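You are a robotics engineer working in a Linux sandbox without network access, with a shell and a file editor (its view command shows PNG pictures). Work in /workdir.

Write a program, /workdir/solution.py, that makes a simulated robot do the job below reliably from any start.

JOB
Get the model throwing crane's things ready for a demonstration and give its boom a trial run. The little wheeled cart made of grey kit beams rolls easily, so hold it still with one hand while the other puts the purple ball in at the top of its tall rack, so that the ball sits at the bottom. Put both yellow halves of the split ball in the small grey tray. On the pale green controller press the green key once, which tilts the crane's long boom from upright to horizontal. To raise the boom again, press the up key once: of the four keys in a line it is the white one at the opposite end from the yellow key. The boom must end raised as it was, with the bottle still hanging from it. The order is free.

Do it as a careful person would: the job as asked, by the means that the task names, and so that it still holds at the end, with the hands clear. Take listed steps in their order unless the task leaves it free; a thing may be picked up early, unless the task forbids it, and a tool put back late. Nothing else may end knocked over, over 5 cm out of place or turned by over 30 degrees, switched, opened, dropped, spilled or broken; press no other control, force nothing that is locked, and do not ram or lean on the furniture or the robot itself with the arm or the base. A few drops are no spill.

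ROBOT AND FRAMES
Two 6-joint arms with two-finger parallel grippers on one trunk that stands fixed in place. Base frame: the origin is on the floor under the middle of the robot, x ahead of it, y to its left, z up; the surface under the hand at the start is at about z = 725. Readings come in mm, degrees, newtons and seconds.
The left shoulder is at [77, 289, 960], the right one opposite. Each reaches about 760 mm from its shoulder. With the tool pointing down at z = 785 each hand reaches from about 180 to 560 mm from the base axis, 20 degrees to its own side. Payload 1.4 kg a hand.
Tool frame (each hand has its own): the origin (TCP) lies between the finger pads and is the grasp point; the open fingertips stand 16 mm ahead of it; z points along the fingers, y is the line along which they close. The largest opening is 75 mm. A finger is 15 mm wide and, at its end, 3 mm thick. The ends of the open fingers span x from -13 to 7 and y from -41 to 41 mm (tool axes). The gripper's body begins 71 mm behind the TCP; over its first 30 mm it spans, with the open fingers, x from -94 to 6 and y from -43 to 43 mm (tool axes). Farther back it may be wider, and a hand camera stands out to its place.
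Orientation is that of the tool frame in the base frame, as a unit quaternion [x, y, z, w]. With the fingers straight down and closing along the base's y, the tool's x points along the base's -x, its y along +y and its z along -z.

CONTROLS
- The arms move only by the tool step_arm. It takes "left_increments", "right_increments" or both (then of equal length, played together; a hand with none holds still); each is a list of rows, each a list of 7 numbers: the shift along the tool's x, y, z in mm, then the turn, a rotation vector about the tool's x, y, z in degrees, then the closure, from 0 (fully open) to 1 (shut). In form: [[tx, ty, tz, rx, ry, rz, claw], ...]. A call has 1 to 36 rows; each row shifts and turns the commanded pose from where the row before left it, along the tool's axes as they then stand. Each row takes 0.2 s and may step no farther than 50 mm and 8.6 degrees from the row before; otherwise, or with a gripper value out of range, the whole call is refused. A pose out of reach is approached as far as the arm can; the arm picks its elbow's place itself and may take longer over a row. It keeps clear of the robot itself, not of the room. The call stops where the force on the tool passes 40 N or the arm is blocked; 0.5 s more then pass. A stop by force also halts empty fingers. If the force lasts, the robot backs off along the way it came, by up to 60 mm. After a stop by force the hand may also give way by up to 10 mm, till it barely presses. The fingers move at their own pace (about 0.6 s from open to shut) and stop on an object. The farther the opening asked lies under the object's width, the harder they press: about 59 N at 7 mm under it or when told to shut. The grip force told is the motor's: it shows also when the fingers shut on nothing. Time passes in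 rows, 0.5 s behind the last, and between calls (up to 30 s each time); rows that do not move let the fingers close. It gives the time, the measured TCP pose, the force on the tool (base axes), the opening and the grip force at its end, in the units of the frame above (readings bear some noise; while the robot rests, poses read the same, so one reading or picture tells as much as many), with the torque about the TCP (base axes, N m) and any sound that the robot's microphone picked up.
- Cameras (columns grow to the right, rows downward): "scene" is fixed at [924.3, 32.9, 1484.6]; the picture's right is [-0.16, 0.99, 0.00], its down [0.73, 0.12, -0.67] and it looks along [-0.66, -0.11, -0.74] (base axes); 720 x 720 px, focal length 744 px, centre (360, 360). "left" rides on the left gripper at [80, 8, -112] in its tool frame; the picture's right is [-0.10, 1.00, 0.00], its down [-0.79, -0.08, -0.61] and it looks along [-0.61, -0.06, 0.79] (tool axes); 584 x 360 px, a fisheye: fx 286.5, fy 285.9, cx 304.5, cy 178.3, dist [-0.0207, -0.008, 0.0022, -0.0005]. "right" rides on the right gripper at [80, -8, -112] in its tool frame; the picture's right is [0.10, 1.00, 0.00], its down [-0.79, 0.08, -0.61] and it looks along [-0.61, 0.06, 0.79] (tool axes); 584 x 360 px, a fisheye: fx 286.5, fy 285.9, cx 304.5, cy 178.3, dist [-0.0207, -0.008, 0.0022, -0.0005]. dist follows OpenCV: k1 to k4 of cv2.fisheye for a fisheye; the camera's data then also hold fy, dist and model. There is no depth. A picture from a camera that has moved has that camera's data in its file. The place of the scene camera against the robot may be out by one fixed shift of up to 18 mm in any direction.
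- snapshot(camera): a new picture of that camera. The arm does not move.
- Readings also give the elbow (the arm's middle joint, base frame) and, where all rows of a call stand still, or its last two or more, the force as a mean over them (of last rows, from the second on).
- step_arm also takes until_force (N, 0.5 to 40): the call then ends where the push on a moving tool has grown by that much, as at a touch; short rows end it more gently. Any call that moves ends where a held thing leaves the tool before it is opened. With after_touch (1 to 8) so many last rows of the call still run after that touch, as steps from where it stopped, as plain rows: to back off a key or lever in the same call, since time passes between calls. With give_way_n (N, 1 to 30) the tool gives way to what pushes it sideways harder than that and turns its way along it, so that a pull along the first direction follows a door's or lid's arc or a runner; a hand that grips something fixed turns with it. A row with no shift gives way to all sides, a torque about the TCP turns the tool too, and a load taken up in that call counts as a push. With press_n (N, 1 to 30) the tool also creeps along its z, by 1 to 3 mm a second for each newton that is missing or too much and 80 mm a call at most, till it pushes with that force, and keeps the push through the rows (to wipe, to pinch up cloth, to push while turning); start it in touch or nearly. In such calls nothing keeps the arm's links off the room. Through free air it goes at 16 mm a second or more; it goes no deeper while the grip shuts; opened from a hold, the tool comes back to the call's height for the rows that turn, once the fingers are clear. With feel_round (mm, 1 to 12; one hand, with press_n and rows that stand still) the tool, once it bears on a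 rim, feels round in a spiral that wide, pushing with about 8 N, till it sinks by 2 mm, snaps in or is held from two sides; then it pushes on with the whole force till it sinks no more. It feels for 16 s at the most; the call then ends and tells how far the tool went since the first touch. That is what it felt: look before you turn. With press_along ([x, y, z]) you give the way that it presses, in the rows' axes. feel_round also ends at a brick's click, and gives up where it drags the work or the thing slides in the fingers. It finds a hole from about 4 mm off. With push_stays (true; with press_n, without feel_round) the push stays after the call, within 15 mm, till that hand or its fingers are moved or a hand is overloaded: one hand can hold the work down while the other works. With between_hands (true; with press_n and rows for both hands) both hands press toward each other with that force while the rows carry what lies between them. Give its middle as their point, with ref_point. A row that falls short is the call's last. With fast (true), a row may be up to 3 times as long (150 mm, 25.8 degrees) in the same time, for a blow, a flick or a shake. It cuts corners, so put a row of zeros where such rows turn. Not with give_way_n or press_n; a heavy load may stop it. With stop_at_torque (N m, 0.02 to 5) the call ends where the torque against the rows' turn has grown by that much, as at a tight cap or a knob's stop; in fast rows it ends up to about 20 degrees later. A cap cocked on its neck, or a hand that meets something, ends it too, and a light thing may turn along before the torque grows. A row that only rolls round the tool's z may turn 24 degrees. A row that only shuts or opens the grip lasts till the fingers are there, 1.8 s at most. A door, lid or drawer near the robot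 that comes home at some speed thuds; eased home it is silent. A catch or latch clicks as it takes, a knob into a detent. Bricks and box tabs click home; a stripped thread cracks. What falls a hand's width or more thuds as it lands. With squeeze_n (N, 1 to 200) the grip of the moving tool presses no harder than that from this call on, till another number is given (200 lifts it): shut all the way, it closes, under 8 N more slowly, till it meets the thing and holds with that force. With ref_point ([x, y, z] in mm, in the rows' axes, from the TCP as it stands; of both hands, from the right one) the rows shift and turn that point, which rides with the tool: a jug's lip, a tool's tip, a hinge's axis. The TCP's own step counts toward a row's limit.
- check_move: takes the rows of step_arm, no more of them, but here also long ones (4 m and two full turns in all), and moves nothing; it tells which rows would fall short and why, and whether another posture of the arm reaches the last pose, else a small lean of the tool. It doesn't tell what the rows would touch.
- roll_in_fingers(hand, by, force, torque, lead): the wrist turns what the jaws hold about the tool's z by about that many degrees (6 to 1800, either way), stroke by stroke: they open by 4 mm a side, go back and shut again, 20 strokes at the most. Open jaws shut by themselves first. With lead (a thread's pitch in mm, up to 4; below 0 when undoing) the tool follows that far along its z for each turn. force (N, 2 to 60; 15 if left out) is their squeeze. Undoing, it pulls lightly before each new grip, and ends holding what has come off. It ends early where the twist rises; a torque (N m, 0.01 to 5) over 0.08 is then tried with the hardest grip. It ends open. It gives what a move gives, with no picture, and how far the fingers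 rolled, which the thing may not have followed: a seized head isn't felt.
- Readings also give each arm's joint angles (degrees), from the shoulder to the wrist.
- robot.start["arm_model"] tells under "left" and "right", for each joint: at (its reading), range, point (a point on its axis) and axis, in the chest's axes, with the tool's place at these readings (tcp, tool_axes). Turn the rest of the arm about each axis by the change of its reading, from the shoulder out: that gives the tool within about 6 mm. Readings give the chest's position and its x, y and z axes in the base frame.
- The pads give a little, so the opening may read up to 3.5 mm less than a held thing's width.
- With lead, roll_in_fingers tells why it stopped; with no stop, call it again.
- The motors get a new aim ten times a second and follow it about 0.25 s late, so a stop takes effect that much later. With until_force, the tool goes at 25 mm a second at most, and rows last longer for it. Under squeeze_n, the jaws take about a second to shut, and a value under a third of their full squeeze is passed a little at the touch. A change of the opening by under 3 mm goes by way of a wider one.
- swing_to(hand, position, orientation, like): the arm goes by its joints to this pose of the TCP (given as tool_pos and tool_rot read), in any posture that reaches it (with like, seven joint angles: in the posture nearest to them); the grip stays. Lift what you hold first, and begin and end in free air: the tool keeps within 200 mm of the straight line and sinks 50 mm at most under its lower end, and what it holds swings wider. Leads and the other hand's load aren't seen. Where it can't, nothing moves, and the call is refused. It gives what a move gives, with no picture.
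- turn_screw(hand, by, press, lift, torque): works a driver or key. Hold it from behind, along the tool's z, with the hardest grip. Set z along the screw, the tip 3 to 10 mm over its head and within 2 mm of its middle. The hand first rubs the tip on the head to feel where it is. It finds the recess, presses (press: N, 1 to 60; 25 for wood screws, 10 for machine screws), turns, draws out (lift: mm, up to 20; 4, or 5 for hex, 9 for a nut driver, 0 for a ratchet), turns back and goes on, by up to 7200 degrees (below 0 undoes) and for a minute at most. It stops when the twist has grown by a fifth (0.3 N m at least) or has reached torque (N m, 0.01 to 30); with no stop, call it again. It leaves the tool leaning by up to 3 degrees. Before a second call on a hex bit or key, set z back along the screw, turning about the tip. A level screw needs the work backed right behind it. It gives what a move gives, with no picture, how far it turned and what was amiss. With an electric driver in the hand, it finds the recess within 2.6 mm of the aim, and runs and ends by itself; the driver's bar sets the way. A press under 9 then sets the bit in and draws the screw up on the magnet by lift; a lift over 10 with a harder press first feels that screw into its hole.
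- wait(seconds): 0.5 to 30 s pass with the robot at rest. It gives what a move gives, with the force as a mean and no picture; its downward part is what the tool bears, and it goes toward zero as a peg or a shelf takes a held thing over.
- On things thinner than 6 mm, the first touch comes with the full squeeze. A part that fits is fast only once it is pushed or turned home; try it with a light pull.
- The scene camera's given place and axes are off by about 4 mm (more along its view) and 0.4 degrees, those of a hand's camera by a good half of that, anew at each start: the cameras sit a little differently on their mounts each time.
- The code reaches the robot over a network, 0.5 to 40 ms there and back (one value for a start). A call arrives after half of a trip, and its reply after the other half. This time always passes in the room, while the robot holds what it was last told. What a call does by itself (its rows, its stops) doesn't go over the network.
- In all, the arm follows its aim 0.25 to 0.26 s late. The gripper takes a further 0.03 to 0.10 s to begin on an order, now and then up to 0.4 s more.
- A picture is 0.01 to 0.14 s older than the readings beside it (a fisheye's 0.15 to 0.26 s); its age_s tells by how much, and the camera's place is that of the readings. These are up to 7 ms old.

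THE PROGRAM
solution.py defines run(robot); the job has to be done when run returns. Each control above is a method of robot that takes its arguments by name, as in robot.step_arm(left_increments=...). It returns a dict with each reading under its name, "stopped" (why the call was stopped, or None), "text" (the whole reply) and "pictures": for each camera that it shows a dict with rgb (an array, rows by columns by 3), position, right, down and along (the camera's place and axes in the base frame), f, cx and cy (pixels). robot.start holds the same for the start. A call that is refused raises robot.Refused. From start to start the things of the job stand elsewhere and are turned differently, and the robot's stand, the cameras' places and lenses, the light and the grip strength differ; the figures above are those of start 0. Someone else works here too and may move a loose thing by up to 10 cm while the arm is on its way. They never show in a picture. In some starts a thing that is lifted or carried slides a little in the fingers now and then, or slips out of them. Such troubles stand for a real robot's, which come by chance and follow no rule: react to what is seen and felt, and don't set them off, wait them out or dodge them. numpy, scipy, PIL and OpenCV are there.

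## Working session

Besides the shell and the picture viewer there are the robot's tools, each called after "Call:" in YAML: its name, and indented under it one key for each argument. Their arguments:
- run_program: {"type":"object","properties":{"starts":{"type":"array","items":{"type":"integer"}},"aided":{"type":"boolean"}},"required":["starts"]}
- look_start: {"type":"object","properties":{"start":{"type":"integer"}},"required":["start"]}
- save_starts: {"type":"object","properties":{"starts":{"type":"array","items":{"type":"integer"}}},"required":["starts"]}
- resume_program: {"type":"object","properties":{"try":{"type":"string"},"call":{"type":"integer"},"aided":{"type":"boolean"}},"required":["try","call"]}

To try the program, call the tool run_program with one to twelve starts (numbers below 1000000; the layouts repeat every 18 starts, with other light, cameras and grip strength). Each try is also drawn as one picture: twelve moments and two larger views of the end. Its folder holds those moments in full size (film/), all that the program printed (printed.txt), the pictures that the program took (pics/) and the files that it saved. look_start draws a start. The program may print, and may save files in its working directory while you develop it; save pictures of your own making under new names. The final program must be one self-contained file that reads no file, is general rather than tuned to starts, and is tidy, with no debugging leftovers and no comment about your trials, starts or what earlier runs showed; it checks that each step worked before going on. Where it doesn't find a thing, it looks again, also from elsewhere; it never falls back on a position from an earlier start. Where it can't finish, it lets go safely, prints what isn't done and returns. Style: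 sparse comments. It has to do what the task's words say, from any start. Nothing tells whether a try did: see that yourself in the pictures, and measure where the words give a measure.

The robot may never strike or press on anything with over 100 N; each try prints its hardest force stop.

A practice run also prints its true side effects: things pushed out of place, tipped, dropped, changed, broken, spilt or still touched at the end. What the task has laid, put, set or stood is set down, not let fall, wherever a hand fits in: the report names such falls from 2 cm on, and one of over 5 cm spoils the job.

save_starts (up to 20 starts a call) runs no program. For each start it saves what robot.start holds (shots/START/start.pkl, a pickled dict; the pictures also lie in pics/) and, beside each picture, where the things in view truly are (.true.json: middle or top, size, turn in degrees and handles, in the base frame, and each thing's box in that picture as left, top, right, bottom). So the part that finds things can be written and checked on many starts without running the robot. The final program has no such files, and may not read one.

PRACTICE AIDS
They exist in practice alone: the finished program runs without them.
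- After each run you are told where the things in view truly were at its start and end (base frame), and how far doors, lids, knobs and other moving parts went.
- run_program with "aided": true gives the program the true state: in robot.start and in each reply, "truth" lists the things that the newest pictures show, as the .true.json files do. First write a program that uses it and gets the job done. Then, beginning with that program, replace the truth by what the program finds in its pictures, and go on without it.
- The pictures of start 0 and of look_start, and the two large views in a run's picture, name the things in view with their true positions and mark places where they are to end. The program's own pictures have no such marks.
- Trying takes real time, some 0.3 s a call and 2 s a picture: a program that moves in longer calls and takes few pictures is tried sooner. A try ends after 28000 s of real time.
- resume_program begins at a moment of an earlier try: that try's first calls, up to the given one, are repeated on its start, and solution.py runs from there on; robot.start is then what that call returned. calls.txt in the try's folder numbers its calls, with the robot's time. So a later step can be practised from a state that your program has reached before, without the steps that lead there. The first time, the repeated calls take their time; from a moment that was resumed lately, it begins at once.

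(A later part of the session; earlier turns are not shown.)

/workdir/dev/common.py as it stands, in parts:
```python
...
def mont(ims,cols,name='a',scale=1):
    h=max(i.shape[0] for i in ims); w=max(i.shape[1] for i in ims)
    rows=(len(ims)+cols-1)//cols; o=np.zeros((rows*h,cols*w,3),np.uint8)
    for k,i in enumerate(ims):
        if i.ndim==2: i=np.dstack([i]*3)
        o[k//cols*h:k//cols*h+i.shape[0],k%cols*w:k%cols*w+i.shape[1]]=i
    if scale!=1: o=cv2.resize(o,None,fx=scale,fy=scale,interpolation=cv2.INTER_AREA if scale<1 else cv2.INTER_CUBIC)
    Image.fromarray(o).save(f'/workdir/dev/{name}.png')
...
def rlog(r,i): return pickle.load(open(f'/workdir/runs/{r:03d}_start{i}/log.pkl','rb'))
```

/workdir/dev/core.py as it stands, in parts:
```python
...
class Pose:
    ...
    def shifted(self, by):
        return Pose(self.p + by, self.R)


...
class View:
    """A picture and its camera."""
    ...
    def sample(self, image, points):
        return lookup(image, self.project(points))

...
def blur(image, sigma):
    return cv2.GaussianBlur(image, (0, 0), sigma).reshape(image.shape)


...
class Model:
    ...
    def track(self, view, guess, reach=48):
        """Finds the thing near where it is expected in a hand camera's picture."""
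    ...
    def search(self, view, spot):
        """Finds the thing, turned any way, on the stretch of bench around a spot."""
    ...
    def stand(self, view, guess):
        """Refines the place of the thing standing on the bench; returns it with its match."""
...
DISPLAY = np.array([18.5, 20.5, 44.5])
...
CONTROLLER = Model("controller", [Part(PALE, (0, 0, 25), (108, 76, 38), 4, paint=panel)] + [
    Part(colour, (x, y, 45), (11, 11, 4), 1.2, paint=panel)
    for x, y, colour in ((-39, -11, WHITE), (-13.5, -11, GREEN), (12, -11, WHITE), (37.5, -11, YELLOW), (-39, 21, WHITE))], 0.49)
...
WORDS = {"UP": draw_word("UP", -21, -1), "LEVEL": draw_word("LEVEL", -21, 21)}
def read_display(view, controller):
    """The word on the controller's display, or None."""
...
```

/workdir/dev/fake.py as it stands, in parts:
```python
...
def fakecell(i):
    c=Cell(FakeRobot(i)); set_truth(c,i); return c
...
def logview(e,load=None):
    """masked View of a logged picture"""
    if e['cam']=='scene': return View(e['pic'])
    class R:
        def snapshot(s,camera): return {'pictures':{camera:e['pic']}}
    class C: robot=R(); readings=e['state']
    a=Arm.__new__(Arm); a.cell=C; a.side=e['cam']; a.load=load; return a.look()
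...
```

```bash
cd /workdir/dev
cat > t24.py <<'E'
from fake import *
def spots(v,ctl): return v.sample(v.rgb,ctl(DISPLAY + np.stack(np.meshgrid(np.arange(-26, 26, 0.5), np.arange(9, -9, -0.5), [0]), -1)[:, :, 0]))
def scores(v,ctl):
    text=blur(spots(v,ctl).astype(np.float32).mean(2),.8)
    return [round(float(cv2.matchTemplate(text[:, :s.shape[1] + 16], s, cv2.TM_CCOEFF_NORMED).max()),2) for s in WORDS.values()]
ims=[]
for r,i,ks in ((7,0,[18,25,26,27,28,29,30,40,41,42,43,44]),(13,0,[0,1,15,16,17,-1]),(13,1,[0,1,15,16,-1]),(15,6,[0,1,2,11,12,13])):
    L=rlog(r,i); c=fakecell(i)
    for k in ks:
        e=L[k]; v=logview(e)
        ctl,m=CONTROLLER.stand(v,c.controller) if e['cam']=='scene' else CONTROLLER.track(v,c.controller.shifted([0,-8,18]))
        print(len(ims),r,k,e['cam'],round(m,2),read_display(v,ctl),scores(v,ctl),end=' | '); ims.append(spots(v,ctl))
for i in range(18):
    c=fakecell(i); v=View(c.robot.start['pictures']['scene']); ctl=CONTROLLER.search(v,c.controller.p[:2])[0]; print(i,scores(v,ctl),end=' '); ims.append(spots(v,ctl))
for s in WORDS.values(): ims.append((255+s).clip(0,255).astype(np.uint8))
mont(ims,7,scale=2)
E
python t24.py
```

```text
0 7 18 left 0.68 None [0.95, 0.31] | 1 7 25 left 0.65 None [0.49, 0.75] | 2 7 26 scene 0.2 None [0.12, 0.23] | 3 7 27 left 0.65 None [0.48, 0.75] | 4 7 28 scene 0.21 None [0.12, 0.23] | 5 7 29 left 0.65 None [0.47, 0.76] | 6 7 30 scene 0.2 None [0.12, 0.23] | 7 7 40 scene 0.2 None [0.29, 0.19] | 8 7 41 left 0.59 None [0.2, 0.15] | 9 7 42 scene 0.2 None [0.29, 0.19] | 10 7 43 left 0.59 None [0.15, 0.13] | 11 7 44 scene 0.2 None [0.29, 0.19] | 12 13 0 left 0.73 None [0.7, 0.24] | 13 13 1 left 0.75 None [0.96, 0.32] | 14 13 15 left 0.71 None [0.47, 0.46] | 15 13 16 left 0.66 None [0.27, -0.06] | 16 13 17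 left 0.72 None [0.52, 0.67] | 17 13 -1 left 0.64 None [0.23, -0.09] | 18 13 0 left 0.66 None [0.93, 0.29] | 19 13 1 left 0.6 None [0.9, 0.08] | 20 13 15 left 0.63 None [0.53, 0.27] | 21 13 16 left 0.7 None [0.5, 0.73] | 22 13 -1 left 0.6 None [0.76, 0.12] | 23 15 0 left 0.74 None [0.95, 0.17] | 24 15 1 left 0.66 None [0.92, 0.1] | 25 15 2 left 0.68 None [0.39, 0.29] | 26 15 11 left 0.72 None [0.32, 0.26] | 27 15 12 left 0.64 None [0.31, 0.18] | 28 15 13 left 0.59 None [-0.05, 0.1] | 0 [0.87, 0.22] 1 [0.88, 0.3] 2 [0.9, 0.32] 3 [0.88, 0.25] 4 [0.9, 0.31] 5 [0.86, 0.25] 6 [0.9, 0.33] 7 [0.83, 0.16] 8 [0.84, 0.15] 9 [0.9, 0.31] 10 [0.88, 0.29] 11 [0.88, 0.3] 12 [0.87, 0.23] 13 [0.88, 0.22] 14 [0.89, 0.29] 15 [0.89, 0.26] 16 [0.87, 0.28] 17 [0.88, 0.18] 
```

View /workdir/dev/a.png

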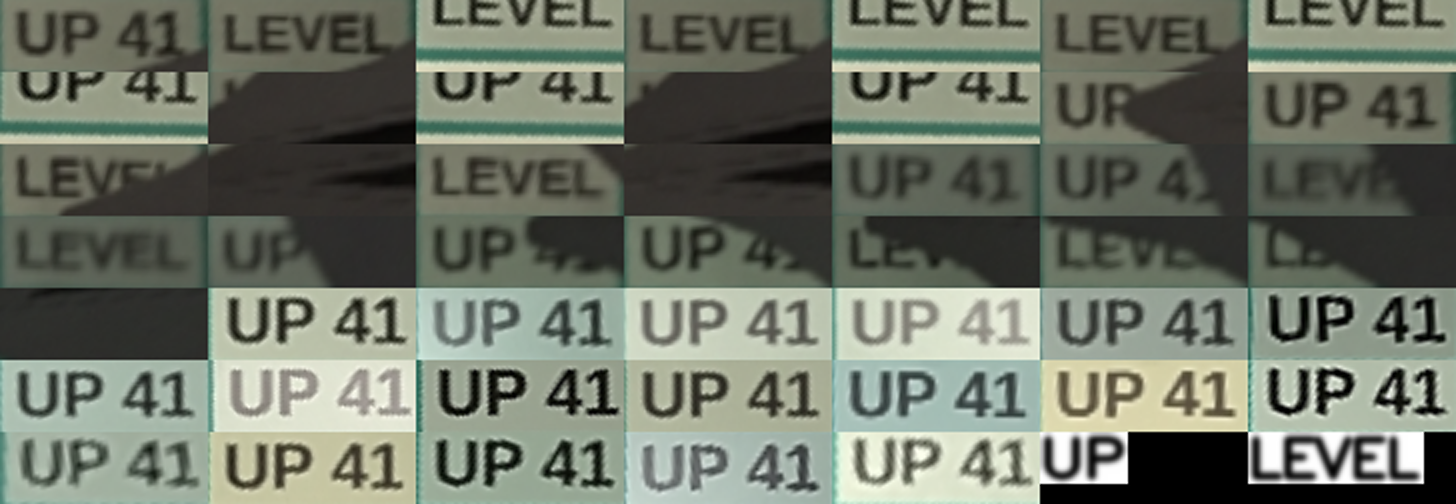

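```bash
cd /workdir; ls; ls dev dev/src; wc -l dev/src/*.py
```

```text
dev
pics
runs
shots
solution.py
start0
dev:
__pycache__
a.png
b.png
build.sh
calls.py
cartB.pkl
cartP.pkl
cartparts.pkl
cmp.py
common.py
core.py
core_old.py
e1.py
e2.py
fake.py
harness.py
jerr.py
kin.py
m0.png
m1.png
m2.png
mk.sh
mleft.png
mright.png
o1.txt
o2.txt
ortho.py
printer_model.txt
refine.py
refine2.py
refine3.py
show.py
src
t1.py
t10.py
t11.py
t12.py
t13.py
t14.py
t15.py
t16.py
t2.py
t20.py
t21.py
t22.py
t23.py
t24.py
t3.py
t4.py
t4_new.txt
t4_old.txt
t5.py
t6.py
t7.py
t8.py
t9.py
tr.sh
use.sh
x1.py
x2.py
x3.py
x4.py
x5.py
x6.py
x7.py
xlib.py

dev/src:
a_geom.py
b_vision.py
b_wround.py
b_zmodels.py
c_arm.py
d_cell.py
e_opts.py
f_job.py
   97 dev/src/a_geom.py
  273 dev/src/b_vision.py
   79 dev/src/b_wround.py
  101 dev/src/b_zmodels.py
  314 dev/src/c_arm.py
  155 dev/src/d_cell.py
   65 dev/src/e_opts.py
  149 dev/src/f_job.py
 1233 total
```

```bash
cd /workdir/dev; cat src/a_geom.py src/b_vision.py
```

```text
"""Loads the ball cart, clears the split ball into the tray and gives the crane's boom a trial run.

Lengths are in mm and angles in degrees. The scene camera gives the rough layout; every grasp and
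key press is then aimed with the hand's own camera, since the arm's readings are a few degrees off.
"""
import itertools

import cv2
import numpy as np
from scipy import ndimage
from scipy.optimize import least_squares
from scipy.spatial.transform import Rotation

TABLE = 725.0
RADIUS = 26.0
UP = np.array([0.0, 0.0, 1.0])


class Trouble(Exception):
    """A step did not work."""


# ---------------------------------------------------------------- geometry

def unit(v):
    v = np.asarray(v, float)
    return v / np.linalg.norm(v, axis=-1, keepdims=True)


def turn(rotvec):
    return Rotation.from_rotvec(rotvec, degrees=True).as_matrix()


def rotvec(matrix):
    return Rotation.from_matrix(matrix).as_rotvec(degrees=True)


def bearing(v):
    return float(np.degrees(np.arctan2(v[1], v[0])))


def wrap(angle, period=360.0):
    return (angle + period / 2) % period - period / 2


def aim(heading, tilt, roll):
    """Tool axes: fingers down, tilted towards the heading, then rolled about themselves."""
    return turn([0, 0, heading]) @ turn([0, -tilt, 0]) @ np.diag([-1.0, 1, -1]) @ turn([0, 0, roll])


class Pose:
    def __init__(self, p, R=None):
        self.p = np.array(p, float)
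        self.R = np.eye(3) if R is None else np.array(R, float)

    @classmethod
    def flat(cls, x, y, yaw):
        return cls([x, y, TABLE], turn([0, 0, yaw]))

    @property
    def yaw(self):
        return bearing(self.R[:, 0])

    def __call__(self, points):
        return np.asarray(points, float) @ self.R.T + self.p

    def __matmul__(self, other):
        return Pose(self(other.p), self.R @ other.R)

    def inverse(self):
        return Pose(-self.p @ self.R, self.R.T)

    def shifted(self, by):
        return Pose(self.p + by, self.R)


class Box:
    """An obstacle: a box in a frame, grown by a margin."""

    def __init__(self, frame, low, high, margin=0.0):
        low, high = np.array(low, float), np.array(high, float)
        self.pose = frame @ Pose((low + high) / 2)
        self.half = (high - low) / 2
        self.margin = margin

    @classmethod
    def rod(cls, a, b, radius):
        along = np.asarray(b, float) - a
        frame = Pose(a, Rotation.align_vectors([along + 1e-9], [UP])[0].as_matrix())
        return cls(frame, (0, 0, 0), (0, 0, np.linalg.norm(along)), radius)

    def distance(self, points):
        d = np.abs((points - self.pose.p) @ self.pose.R) - self.half
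        outside = np.maximum(d, 0)
        inside = np.minimum(np.maximum(np.maximum(d[..., 0], d[..., 1]), d[..., 2]), 0)
        return np.sqrt(np.einsum("...i,...i->...", outside, outside)) + inside - self.margin


# ---------------------------------------------------------------- seeing

X, Y, Z = np.eye(3)
BENCH_COLOUR = (62, 60, 56)
SPOTS = np.array(list(itertools.product((330, 480, 630), (-300, -150, 0, 150, 300))))
SIGNS = np.array(list(itertools.product((-1, 1), repeat=3)))


class View:
    """A picture and its camera."""

    def __init__(self, picture):
        self.rgb = picture["rgb"]
        axes = np.array([picture["right"], picture["down"], picture["along"]]).T
        self.pose = Pose(picture["position"], Rotation.from_matrix(axes).as_matrix())
        self.focal = np.array([picture["f"], picture.get("fy", picture["f"])])
        self.centre = np.array([picture["cx"], picture["cy"]]) - 0.5
        self.dist = picture.get("dist")
        self.free = np.ones(self.rgb.shape[:2], np.uint8)
        self.layers = {}
        self.slack = (40, 40, 8, 0.05, 0.05, 15) if self.dist is None else (40, 40, 20, 3, 3, 15)
        if self.dist is not None:
            rows, columns = np.indices(self.free.shape)
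            self.free[np.hypot(columns - self.centre[0], rows - self.centre[1]) > 1.03 * self.focal[0]] = 0

    def _stretch(self, angle):
        return np.polyval([*self.dist[::-1], 1], angle ** 2)

    def project(self, points):
        v = (np.asarray(points, float) - self.pose.p) @ self.pose.R
        if self.dist is None:
            return self.centre + self.focal * v[..., :2] / np.maximum(v[..., 2:], 1)
        off = np.linalg.norm(v[..., :2], axis=-1, keepdims=True) + 1e-9
        angle = np.minimum(np.arctan2(off, v[..., 2:]), 1.7)
        return self.centre + self.focal * v[..., :2] / off * angle * self._stretch(angle)

    def rays(self, pixels):
        v = (np.asarray(pixels, float) - self.centre) / self.focal
        off = np.linalg.norm(v, axis=-1, keepdims=True) + 1e-9
        angle = np.arctan(off) if self.dist is None else off / self._stretch(off / self._stretch(off / self._stretch(off)))
        return np.concatenate([v / off * np.sin(angle), np.cos(angle)], -1) @ self.pose.R.T

    def at_height(self, pixels, z):
        rays = self.rays(pixels)
        return self.pose.p + rays * (z - self.pose.p[2]) / rays[..., 2:]

    def sample(self, image, points):
        return lookup(image, self.project(points))

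    def layer(self, sigma):
        """The picture's contrast at one scale, with its slopes down and to the right."""
        if sigma not in self.layers:
            seen = contrast(self.rgb, self.free, sigma)
            self.layers[sigma] = (seen, *np.gradient(seen, axis=(0, 1)))
        return self.layers[sigma]

    def hide_ball(self, centre, radius):
        self.hide(centre + radius * unit([v for v in itertools.product((-1, 0, 1), repeat=3) if any(v)]))

    def hide(self, corners):
        """Marks what lies behind a convex body as not to be used."""
        share = np.linspace(0, 0.5, 3)[:, None, None, None]
        points = (corners[:, None] * share + corners[None] * (1 - share)).reshape(-1, 3)
        cv2.fillConvexPoly(self.free, cv2.convexHull(self.project(points).round().astype(np.int32)), 0)


def lookup(image, pixels):
    flat = np.asarray(pixels, np.float32).reshape(-1, 2)
    padded = np.zeros((-(-len(flat) // 256) * 256, 2), np.float32)
    padded[:len(flat)] = flat
    values = cv2.remap(image, padded.reshape(-1, 256, 2), None, cv2.INTER_LINEAR)
    return values.reshape(-1, *image.shape[2:])[:len(flat)].reshape(pixels.shape[:-1] + image.shape[2:])


def blur(image, sigma):
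    return cv2.GaussianBlur(image, (0, 0), sigma).reshape(image.shape)


def contrast(rgb, free, sigma):
    """Local contrast at one scale, which light and colour cast hardly change."""
    weight = free.astype(np.float32)[..., None]
    logs = np.log(rgb.astype(np.float32) + 25) * weight
    band = blur(logs, sigma) / (blur(weight, sigma) + 1e-4) - blur(logs, 2.5 * sigma) / (blur(weight, 2.5 * sigma) + 1e-4)
    power = blur((band ** 2).mean(2, keepdims=True) * weight, 4 * sigma) / (blur(weight, 4 * sigma) + 1e-4)
    return band / np.sqrt(power + 0.03 ** 2) * weight


class Part:
    """A rounded rectangle with a thickness; paint may colour its two flat faces."""

    def __init__(self, colour, centre, size, corner, along=X, face=Z, paint=None):
        self.colour, self.half, self.corner, self.paint = np.array(colour, float), np.array(size) / 2, corner, paint
        self.pose = Pose(centre, np.array([along, np.cross(face, along), face]).T)

    def meet(self, eye, rays):
        """Distances, normals and colours where rays from the eye enter the part."""
        o, d = (eye - self.pose.p) @ self.pose.R, rays @ self.pose.R + 1e-9
        middle, reach = -o / d, self.half / np.abs(d)
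        near, far = middle - reach, middle + reach
        core, flat = self.half[:2] - self.corner + 1e-3, d[:, :2]
        square = (flat ** 2).sum(1)
        ends = []
        for t, sign in ((near[:, :2].max(1), -1), (far[:, :2].min(1), 1)):
            at = o[:2] + flat * t[:, None]
            rel = o[:2] - np.sign(at) * core
            b = (rel * flat).sum(1)
            root = np.sqrt(np.maximum(0, b ** 2 - square * ((rel ** 2).sum(1) - self.corner ** 2)))
            ends.append(np.where((np.abs(at) > core).all(1), (sign * root - b) / square, t))
        t = np.maximum(ends[0], near[:, 2])
        hit = np.flatnonzero((t > 0) & (t < np.minimum(ends[1], far[:, 2]) - 1e-3))
        t, d, on_face = t[hit], d[hit], (near[:, 2] > ends[0])[hit]
        at = o + d * t[:, None]
        side = np.c_[at[:, :2] - np.clip(at[:, :2], -core, core), np.full(len(t), 1e-6)]
        normal = unit(np.where(on_face[:, None], -np.sign(d[:, 2:]) * Z, side))
        colour = np.tile(self.colour, (len(t), 1))
        if self.paint and on_face.any():
            colour[on_face] = self.paint(self, at[on_face], d[on_face])
        return hit, t, normal @ self.pose.R.T, colour


def holes(part, at, direction):
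    end = part.half[0] - part.corner
    offset = np.c_[wrap(at[:, 0] + end, end / round(end / 4.9) * 2), at[:, 1]]
    through = offset + direction[:, :2] * 2 * part.half[2] / np.abs(direction[:, 2:])
    inside = np.linalg.norm(offset, axis=1, keepdims=True) < 2.7
    clear = np.linalg.norm(through, axis=1, keepdims=True) < 2.5
    return np.where(inside, np.where(clear, BENCH_COLOUR, part.colour * 0.48), part.colour)


def beam(colour, a, b, face):
    along = np.subtract(b, a)
    face = unit(face - unit(along) * (face @ unit(along)))
    return Part(colour, np.add(a, b) / 2, (np.linalg.norm(along) + 9.4, 9.4, 7.8), 4.7, unit(along), face, holes)


class Model:
    """The look of a thing, in a frame that stands on the bench; a match of sure or more is the thing."""

    def __init__(self, name, parts, sure, grain=1.3, period=360):
        self.name, self.parts, self.sure, self.grain, self.period = name, parts, sure, grain, period
        self.corners = np.vstack([part.pose(SIGNS * part.half) for part in parts])
        self.middle = self.corners.mean(0)

    def render(self, pose, eye, rays):
        """Colours along the rays, which rays meet the thing, and the point of it that each shows or passes."""
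        shape = rays.shape[:2]
        eye, rays = pose.inverse()(eye), rays.reshape(-1, 3) @ pose.R
        depth, image = np.full(len(rays), np.inf), np.tile(np.float32(BENCH_COLOUR), (len(rays), 1))
        for part in self.parts:
            towards = part.pose.p - eye
            cone = np.sqrt(max(0, 1 - (part.half @ part.half) / (towards @ towards)))
            near = np.flatnonzero(rays @ unit(towards) > cone - (cone == 0))
            hit, t, normal, colour = part.meet(eye, rays[near])
            front = t < depth[near[hit]]
            index = near[hit[front]]
            depth[index] = t[front]
            image[index] = colour[front] * (0.72 + 0.28 * normal[front, 2:])
        mask = np.isfinite(depth).reshape(shape)
        gap, nearest = ndimage.distance_transform_edt(~mask, return_indices=True)
        depth = np.where(mask.any(), depth.reshape(shape)[tuple(nearest)], 1.0)
        return image.reshape(*shape, 3), gap if mask.any() else gap + 1e3, eye + rays.reshape(*shape, 3) * depth[..., None]

    def expect(self, view, pose, sigma):
        """Points of the thing that the view should show, with their contrast."""
        step = 2 if sigma > 1.9 else 1
        box, pad = view.project(pose(self.corners)), 5 * sigma
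        low = np.maximum(box.min(0) - pad, 0).astype(int)
        high = np.minimum(box.max(0) + pad, view.free.shape[::-1]).astype(int)
        if (high - low).min() < 12:
            return np.zeros((0, 3)), np.zeros((0, 3))
        pixels = np.stack(np.meshgrid(np.arange(low[0], high[0], step), np.arange(low[1], high[1], step)), -1)
        image, gap, points = self.render(pose, view.pose.p, view.rays(pixels))
        free = view.free[pixels[..., 1], pixels[..., 0]]
        wanted = contrast(image, free, sigma / step)
        use = (gap <= 1.5 * sigma / step + 1) & (free > 0)
        thin = max(1, int(use.sum()) // 9000)
        return points[use][::thin], wanted[use][::thin]

    def fit(self, view, guess, sigmas, slack=(20, 20, 20, 4, 4, 4), start=None):
        """Refines a pose, coarse to fine; slack is how far it may be off. Returns it with its match, 0 to 1."""
        pose, match, slack = start or guess, 0.0, np.array(slack, float)
        for sigma in sigmas:
            points, wanted = self.expect(view, pose, sigma)
            if len(points) < 200:
                return pose, 0.0
            seen, slope_y, slope_x = view.layer(sigma)
            for _ in range(7):
                pivot, room = pose(self.middle), pose(points)
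                pixels = view.project(room)
                moves = [room + 0.1 * a for a in (X, Y, Z)] + [room + np.cross(np.radians(0.1) * a, room - pivot) for a in (X, Y, Z)]
                flow = np.stack([view.project(m) - pixels for m in moves], -1) * 10
                J = lookup(slope_x, pixels)[..., None] * flow[:, None, 0] + lookup(slope_y, pixels)[..., None] * flow[:, None, 1]
                found = lookup(seen, pixels)
                match = float((found * wanted).sum() / np.sqrt((found ** 2).sum() * (wanted ** 2).sum() + 1e-9))
                error = wanted * max(match, 0.6) - found
                weight = 40 / len(points) / (1 + (error ** 2).mean(1, keepdims=True))
                JW = (J * weight[..., None]).reshape(-1, 6).T
                drift = np.r_[pivot - guess(self.middle), rotvec(pose.R @ guess.R.T)]
                step = 1.5 * np.linalg.solve(JW @ J.reshape(-1, 6) + np.diag(0.2 / slack ** 2),
                                             JW @ error.ravel() - 0.2 * drift / slack ** 2)
                spin = turn(step[3:])
                pose = Pose(pivot + step[:3] + spin @ (pose.p - pivot), spin @ pose.R)
        return pose, match

    def track(self, view, guess, reach=48):
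        """Finds the thing near where it is expected in a hand camera's picture."""
        points, wanted = self.expect(view, guess, 2.5)
        if len(points) < 200:
            return guess, 0.0
        stamp = np.zeros((*view.free.shape, 3), np.float32)
        u, v = np.clip(view.project(guess(points)).round().astype(int), 0, np.array(view.free.shape[::-1]) - 1).T
        stamp[v, u] = wanted
        seen = np.pad(view.layer(2.5)[0], ((reach, reach), (reach, reach), (0, 0)))
        scores = cv2.matchTemplate(seen, stamp, cv2.TM_CCORR)
        middle = np.array([u.mean(), v.mean()])
        fits = []
        for row, column in peaks(scores, 3, 9):
            swing = Rotation.align_vectors([view.rays(middle + [column - reach, row - reach])], [view.rays(middle)])[0]
            start = Pose(view.pose.p + swing.apply(guess.p - view.pose.p), swing.as_matrix() @ guess.R)
            fits.append(self.fit(view, guess, (4, 2.5), start=start))
        return self.fit(view, guess, (2, 1.3, 1.3), start=max(fits, key=lambda f: f[1])[0])

    def search(self, view, spot):
        """Finds the thing, turned any way, on the stretch of bench around a spot."""
        cell, side, turns = 2.5, 56, np.arange(0, self.period, 8 * self.grain)
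        level = self.corners[self.corners[:, 2] < 85].mean(0)
        span = np.arange(-side - 46, side + 47) * cell
        grid = np.stack(np.meshgrid(span + spot[0], span + spot[1], [TABLE + level[2]]), -1)[:, :, 0]
        seen = contrast(view.sample(view.rgb, grid), view.sample(view.free, grid), self.grain)
        power, spot = (seen ** 2).sum(2), grid.mean((0, 1))
        rays = unit(spot + grid[:2 * side + 1, :2 * side + 1] - grid[side, side] - view.pose.p)
        scores = []
        for yaw in turns:
            pose = Pose(spot - turn([0, 0, yaw]) @ level, turn([0, 0, yaw]))
            image, gap, points = self.render(pose, view.pose.p, rays)
            use = ((gap < 3) & (points[..., 2] < 85)).astype(np.float32)
            stamp = contrast(image, np.ones_like(use), self.grain) * use[..., None]
            energy = cv2.matchTemplate(power, use, cv2.TM_CCORR) + 0.3 * use.sum()
            scores.append(cv2.matchTemplate(seen, stamp, cv2.TM_CCORR) / np.sqrt(energy * (stamp ** 2).sum() + 1e-3))
        fits = []
        for k, row, column in peaks(np.array(scores), 4, (3, 9, 9)):
            R = turn([0, 0, turns[k]])
            guess = Pose(grid[row + side, column + side] - R @ level, R)
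            fits.append(self.fit(view, guess, (4, 4, 2.5, 2) if self.grain > 1 else (2, 1.3), view.slack))
        return self.stand(view, max(fits, key=lambda f: f[1] * self.shown(view, f[0]))[0])

    def locate(self, view, last=None):
        """The thing's place: where it last was, else the best match within reach; None if it isn't seen."""
        best = (None, 0.0) if last is None else self.stand(view, last)
        for spot in sorted(SPOTS, key=lambda s: np.linalg.norm(s - (SPOTS.mean(0) if last is None else last.p[:2]))):
            if best[1] > self.sure + 0.04:
                break
            best = max(best, self.search(view, spot), key=lambda f: f[1])
        return best[0] if best[1] > self.sure else None

    def shown(self, view, pose):
        return view.sample(view.free, pose(self.corners)).mean() ** 0.5

    def stand(self, view, guess):
        """Refines the place of the thing standing on the bench; returns it with its match."""
        pose, match = self.fit(view, guess, (2, 1.3, 1.0), view.slack)
        upright = Rotation.align_vectors([UP], [pose.R[:, 2]])[0].as_matrix()
        eye, R = view.pose.p, turn([0, 0, bearing(upright @ pose.R[:, 0])])
        ray = upright @ (pose(self.middle) - eye)
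        middle = eye + ray * (TABLE + self.middle[2] - eye[2]) / ray[2]
        return Pose(middle - R @ self.middle, R), match * self.shown(view, pose)


def peaks(scores, count, apart):
    found = np.argwhere(scores == ndimage.maximum_filter(scores, apart))
    return found[np.argsort(-scores[tuple(found.T)])[:count]]
```

```bash
cd /workdir/dev; cat src/b_wround.py src/b_zmodels.py
```

```text
PURPLE, GOLD = (112, 148, 70), (14, 33, 140)


class Round:
    """The ball (opens 0) or a half of the split one that opens up (1) or down (-1)."""

    def __init__(self, centre, opens, support):
        self.centre, self.opens, self.support = centre, opens, support
        self.name, self.colour = ("half", GOLD) if opens else ("ball", PURPLE)
        self.in_tool = np.array([2.0, 0, 16] if opens < 0 else [-6.0, 0, 1])

    @property
    def middle(self):
        return self.centre - 0.35 * RADIUS * self.opens * UP


def coloured(view, colour):
    """The pixels of a colour, given as lowest hue, highest hue and least saturation."""
    hue, saturation, value = cv2.split(cv2.cvtColor(blur(view.rgb, 0.7), cv2.COLOR_RGB2HSV))
    chroma = saturation.astype(np.float32) * value * ((hue >= colour[0]) & (hue <= colour[1]))
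    least = np.maximum(255 * 14, 0.25 * cv2.dilate(chroma, np.ones((41, 41))))
    sure = ((saturation > colour[2]) & (chroma > least)).astype(np.uint8)
    edge = chroma > 0.45 * cv2.dilate(chroma, np.ones((5, 5)))
    mask = cv2.erode(sure, np.ones((3, 3))) | (cv2.dilate(sure, np.ones((3, 3))) & edge)
    return ndimage.binary_fill_holes(mask) & (view.free > 0)


def fit_round(view, outline, start, opens, spread):
    """Fits a ball (opens is zero) or a half that opens that way to an outline; returns its centre and support."""
    rays, eye = view.rays(outline), view.pose.p
    pixel = np.linalg.norm(start - eye) / view.focal[0]

    def miss(x):
        towards, axis = x[:3] - eye, turn([x[3], x[4], 0]) @ opens
        nearest = rays * (rays @ towards)[:, None] - towards
        on_rim = np.linalg.norm(rays * (towards @ axis / (rays @ axis + 1e-9))[:, None] - towards, axis=1)
        gap = np.linalg.norm(nearest, axis=1)
        return (gap - RADIUS * np.where(nearest @ axis > 0, gap / on_rim, 1)) / pixel + 0.5

    x = first = np.r_[start, 0, 0]
    for scale in (4, 1.5, 0.8):
        def cost(x):
            return np.r_[np.sqrt(40 / len(rays)) * scale * np.arctan(miss(x) / scale), (x - first) / spread]
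        x = least_squares(cost, x, x_scale=[1, 1, 1, 3, 3], max_nfev=15).x
    girth = 5.6 * RADIUS * view.focal[0] / np.linalg.norm(x[:3] - eye)
    return x[:3], (np.abs(miss(x)) < 1.3).sum() / girth


def outlines(view, mask):
    contours = cv2.findContours(mask.astype(np.uint8), cv2.RETR_EXTERNAL, cv2.CHAIN_APPROX_NONE)[0]
    points = np.vstack([np.zeros((0, 2), int)] + [c[:, 0] for c in contours if len(c) > 20])
    inner = cv2.erode(view.free, np.ones((5, 5)), borderValue=0)
    return points[inner[points[:, 1], points[:, 0]] > 0]


def find_rounds(view, colour, ways, expected=()):
    """The balls or half balls of a colour on the bench, best first."""
    mask = coloured(view, colour)
    depth, points, found = ndimage.distance_transform_edt(mask), outlines(view, mask), []
    starts = [(centre, opens) for centre in expected for opens in ways]
    for (row, column), opens in itertools.product(peaks(depth, 12, 15), ways):
        start = view.at_height([column, row], TABLE + RADIUS * (0.3 if opens < 0 else 1))
        size = RADIUS * view.focal[0] / np.linalg.norm(start - view.pose.p)
        if view.rays([column, row])[2] < -0.2 and depth[row, column] > 0.3 * size:
            starts.append((np.r_[start[:2], TABLE + RADIUS * (opens >= 0)], opens))
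    for start, opens in starts:
        size = RADIUS * view.focal[0] / np.linalg.norm(start - view.pose.p)
        near = points[np.linalg.norm(points - view.project(start + 0.3 * RADIUS * (opens < 0) * UP), axis=1) < 1.8 * size]
        if len(near) > 1.5 * size:
            centre, support = fit_round(view, near, start, opens * UP, (60, 60, 1 if view.dist is None else 8, 3.5, 3.5))
            found.append((support - 0.1 * (opens < 0) - 0.1 * (abs(centre[2] - start[2]) / 15) ** 2, centre, opens))
    kept = []
    for support, centre, opens in sorted(found, key=lambda f: -f[0]):
        ray = unit(centre - 0.35 * RADIUS * opens * UP - view.pose.p)
        if support > 0.35 and all(np.linalg.norm(np.cross(ray, other.middle - view.pose.p)) > 0.8 * RADIUS for other in kept):
            kept.append(Round(centre, opens, support))
    return kept

GREY, BLUE, BLACK, IVORY, PALE = (158, 168, 158), (74, 90, 96), (42, 41, 41), (225, 217, 195), (200, 205, 175)
WHITE, GREEN, YELLOW, TEAL, STEEL = (225, 225, 220), (70, 180, 95), (225, 185, 45), (65, 135, 120), (100, 100, 98)


def hub(colour, radius):
    def paint(part, at, direction):
        return np.where(np.linalg.norm(at[:, :2], axis=1, keepdims=True) < radius, colour, part.colour)
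    return paint


def wheel(x, y, diameter, width, colour, radius):
    return Part(BLACK, (x, y, diameter / 2), (diameter, diameter, width), diameter / 2, Y, X, hub(colour, radius))


def well(part, at, direction):
    """The inside of the tray, as seen through its top."""
    core = part.half[:2] - part.corner
    rim = np.linalg.norm(np.maximum(np.abs(at[:, :2]) - core, 0), axis=1, keepdims=True) > part.corner - 2.6
    floor = at[:, :2] + direction[:, :2] * 30 / np.abs(direction[:, 2:])
    wall = np.linalg.norm(np.maximum(np.abs(floor) - core + 3, 0), axis=1, keepdims=True) > part.corner - 3
    return part.colour * np.where(rim, 1, np.where(wall, 0.57, 0.65))


CART_BEAMS = [
    (GREY, (33, 39, 156.5), (-45, 39, 156.5), Y), (GREY, (33, 40, 109), (-45.5, 40, 109), Y),
    (IVORY, (15, 31, 170), (15, 31, 52), Y), (IVORY, (-15.5, 30.5, 170), (-15.5, 31.5, 52), Y),
    (BLACK, (-47.5, 32, 155.5), (-50.5, -26, 155.5), X), (BLUE, (-47.5, 33, 108.5), (-50.5, -25, 108.5), X),
    (BLACK, (37, 32, 155.5), (40, -26, 155.5), X), (BLUE, (37, 33, 108.5), (40, -25, 108.5), X),
    (GREY, (-54.5, -35, 158), (-54.5, -27, 12.5), X), (GREY, (44, -35, 158.5), (38.5, -28, 13), X),
    (GREY, (-49, -34.5, 156.5), (30, -34.5, 156.5), Z), (GREY, (-49.5, -33.5, 109), (29.5, -33.5, 109), Z),
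    (GREY, (-51, 41.5, 57), (-51, -21.5, 39), X), (GREY, (39, 41.5, 57), (39, -21.5, 39), X),
    (GREY, (-51.5, 71.5, 28), (-51.5, -20, 28), X), (GREY, (39, 71.5, 28), (39, -20, 28), X),
    (BLUE, (-51.5, -35.5, 12), (-51, -60, 10), X), (BLUE, (39, -35, 11.5), (39, -60.5, 9.5), X),
    (BLACK, (-33, -2, 125), (-33, 1, 50), X), (BLACK, (35.5, -2.5, 164.5), (32.5, 0.5, 49.5), X),
    (BLUE, (43, -23, 208), (43, -22, 149), X), (GREY, (43, -4, 194), (46, -3, 108), X),
    (BLACK, (32, -29, 54), (-34, -29, 54), Z)]
CART = Model("cart", [beam(*b) for b in CART_BEAMS] + [
    Part(PALE, (-7, 62, 45), (72, 44, 50), 5), Part(WHITE, (-6.5, 64.4, 71), (11, 11, 4), 1.5),
    Part(BLACK, (-6.5, 0, 43), (84, 60, 4), 1), Part((255, 255, 255), (1, -42.5, 23.5), (9, 9, 4), 4.5, X, Y),
    wheel(-73, 44, 56, 20, BLUE, 19), wheel(60, 44, 56, 20, BLUE, 19),
    wheel(-59, -62.5, 22, 7, IVORY, 6), wheel(47, -62.5, 22, 7, IVORY, 6)], 0.33)

UP_KEY, GREEN_KEY = np.array([-39.0, -11, 47]), np.array([-13.5, -11, 47])
DISPLAY = np.array([18.5, 20.5, 44.5])


def draw_panel():
    """The controller's top, four pixels to the millimetre."""
    image = np.full((400, 480, 3), PALE, np.uint8)

    def fill(colour, centre, outline):
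        cv2.fillPoly(image, [np.int32((np.array(outline) + centre[:2]) * [4, -4] + [240, 200])], colour)

    square, arrow = np.array([(-1, -1), (1, -1), (1, 1), (-1, 1)]), np.array([(-4, -3), (4, -3), (0, 4)])
    star = [(r * np.sin(a), r * np.cos(a)) for r, a in zip([4.4, 1.8] * 5, np.radians(range(0, 360, 36)))]
    fill(TEAL, DISPLAY, square * [29, 13])
    fill((160, 170, 148), DISPLAY, square * [26, 10])
    for x, y, colour, sign in ((-39, -11, WHITE, arrow), (-13.5, -11, GREEN, square * [4.2, 1.1]), (12, -11, WHITE, -arrow),
                               (37.5, -11, YELLOW, star), (-39, 21, WHITE, square * [4, 0.5])):
        fill(colour, (x, y), square * 6)
        fill(BLACK, (x, y), sign)
    for x, width in ((-39, 12), (-14, 26), (13.5, 18), (39, 24)):
        fill((150, 153, 130), (x, -26.5), square * [width / 2, 2.5])
    return image


def panel(part, at, direction):
    return lookup(PANEL, part.pose(at)[:, :2] * [4, -4] + [240, 200])


PANEL = draw_panel()
CONTROLLER = Model("controller", [Part(PALE, (0, 0, 25), (108, 76, 38), 4, paint=panel)] + [
    Part(colour, (x, y, 45), (11, 11, 4), 1.2, paint=panel)
    for x, y, colour in ((-39, -11, WHITE), (-13.5, -11, GREEN), (12, -11, WHITE), (37.5, -11, YELLOW), (-39, 21, WHITE))], 0.49)
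TRAY = Model("tray", [Part(STEEL, (0, 0, 34.2), (140, 85, 1.6), 12, paint=well),
                      Part(BENCH_COLOUR, (0, 0, 17), (138, 83, 33), 11)], 0.5, 0.8, 180)


def draw_word(word, left, right):
    """A word as the display shows it, two pixels to the millimetre."""
    image = np.zeros((120, 500), np.uint8)
    cv2.putText(image, word, (20, 100), cv2.FONT_HERSHEY_SIMPLEX, 3, 255, 12)
    x, y, width, height = cv2.boundingRect(image)
    letters = cv2.resize(image[y:y + height, x:x + width], (2 * (right - left), 22), interpolation=cv2.INTER_AREA)
    return blur(-np.pad(letters, 2).astype(np.float32), 1.3)


WORDS = {"UP": draw_word("UP", -21, -1), "LEVEL": draw_word("LEVEL", -21, 21)}


def read_display(view, controller):
    """The word on the controller's display, or None."""
    spots = controller(DISPLAY + np.stack(np.meshgrid(np.arange(-26, 26, 0.5), np.arange(9, -9, -0.5), [0]), -1)[:, :, 0])
    if view.sample(view.free, spots).mean() < 0.9:
        return None
    text = blur(view.sample(view.rgb, spots).astype(np.float32).mean(2), 0.8)
    scores = {word: cv2.matchTemplate(text[:, :stamp.shape[1] + 16], stamp, cv2.TM_CCOEFF_NORMED).max()
              for word, stamp in WORDS.items()}
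    word = max(scores, key=scores.get)
    return word if scores[word] > 0.6 else None
```

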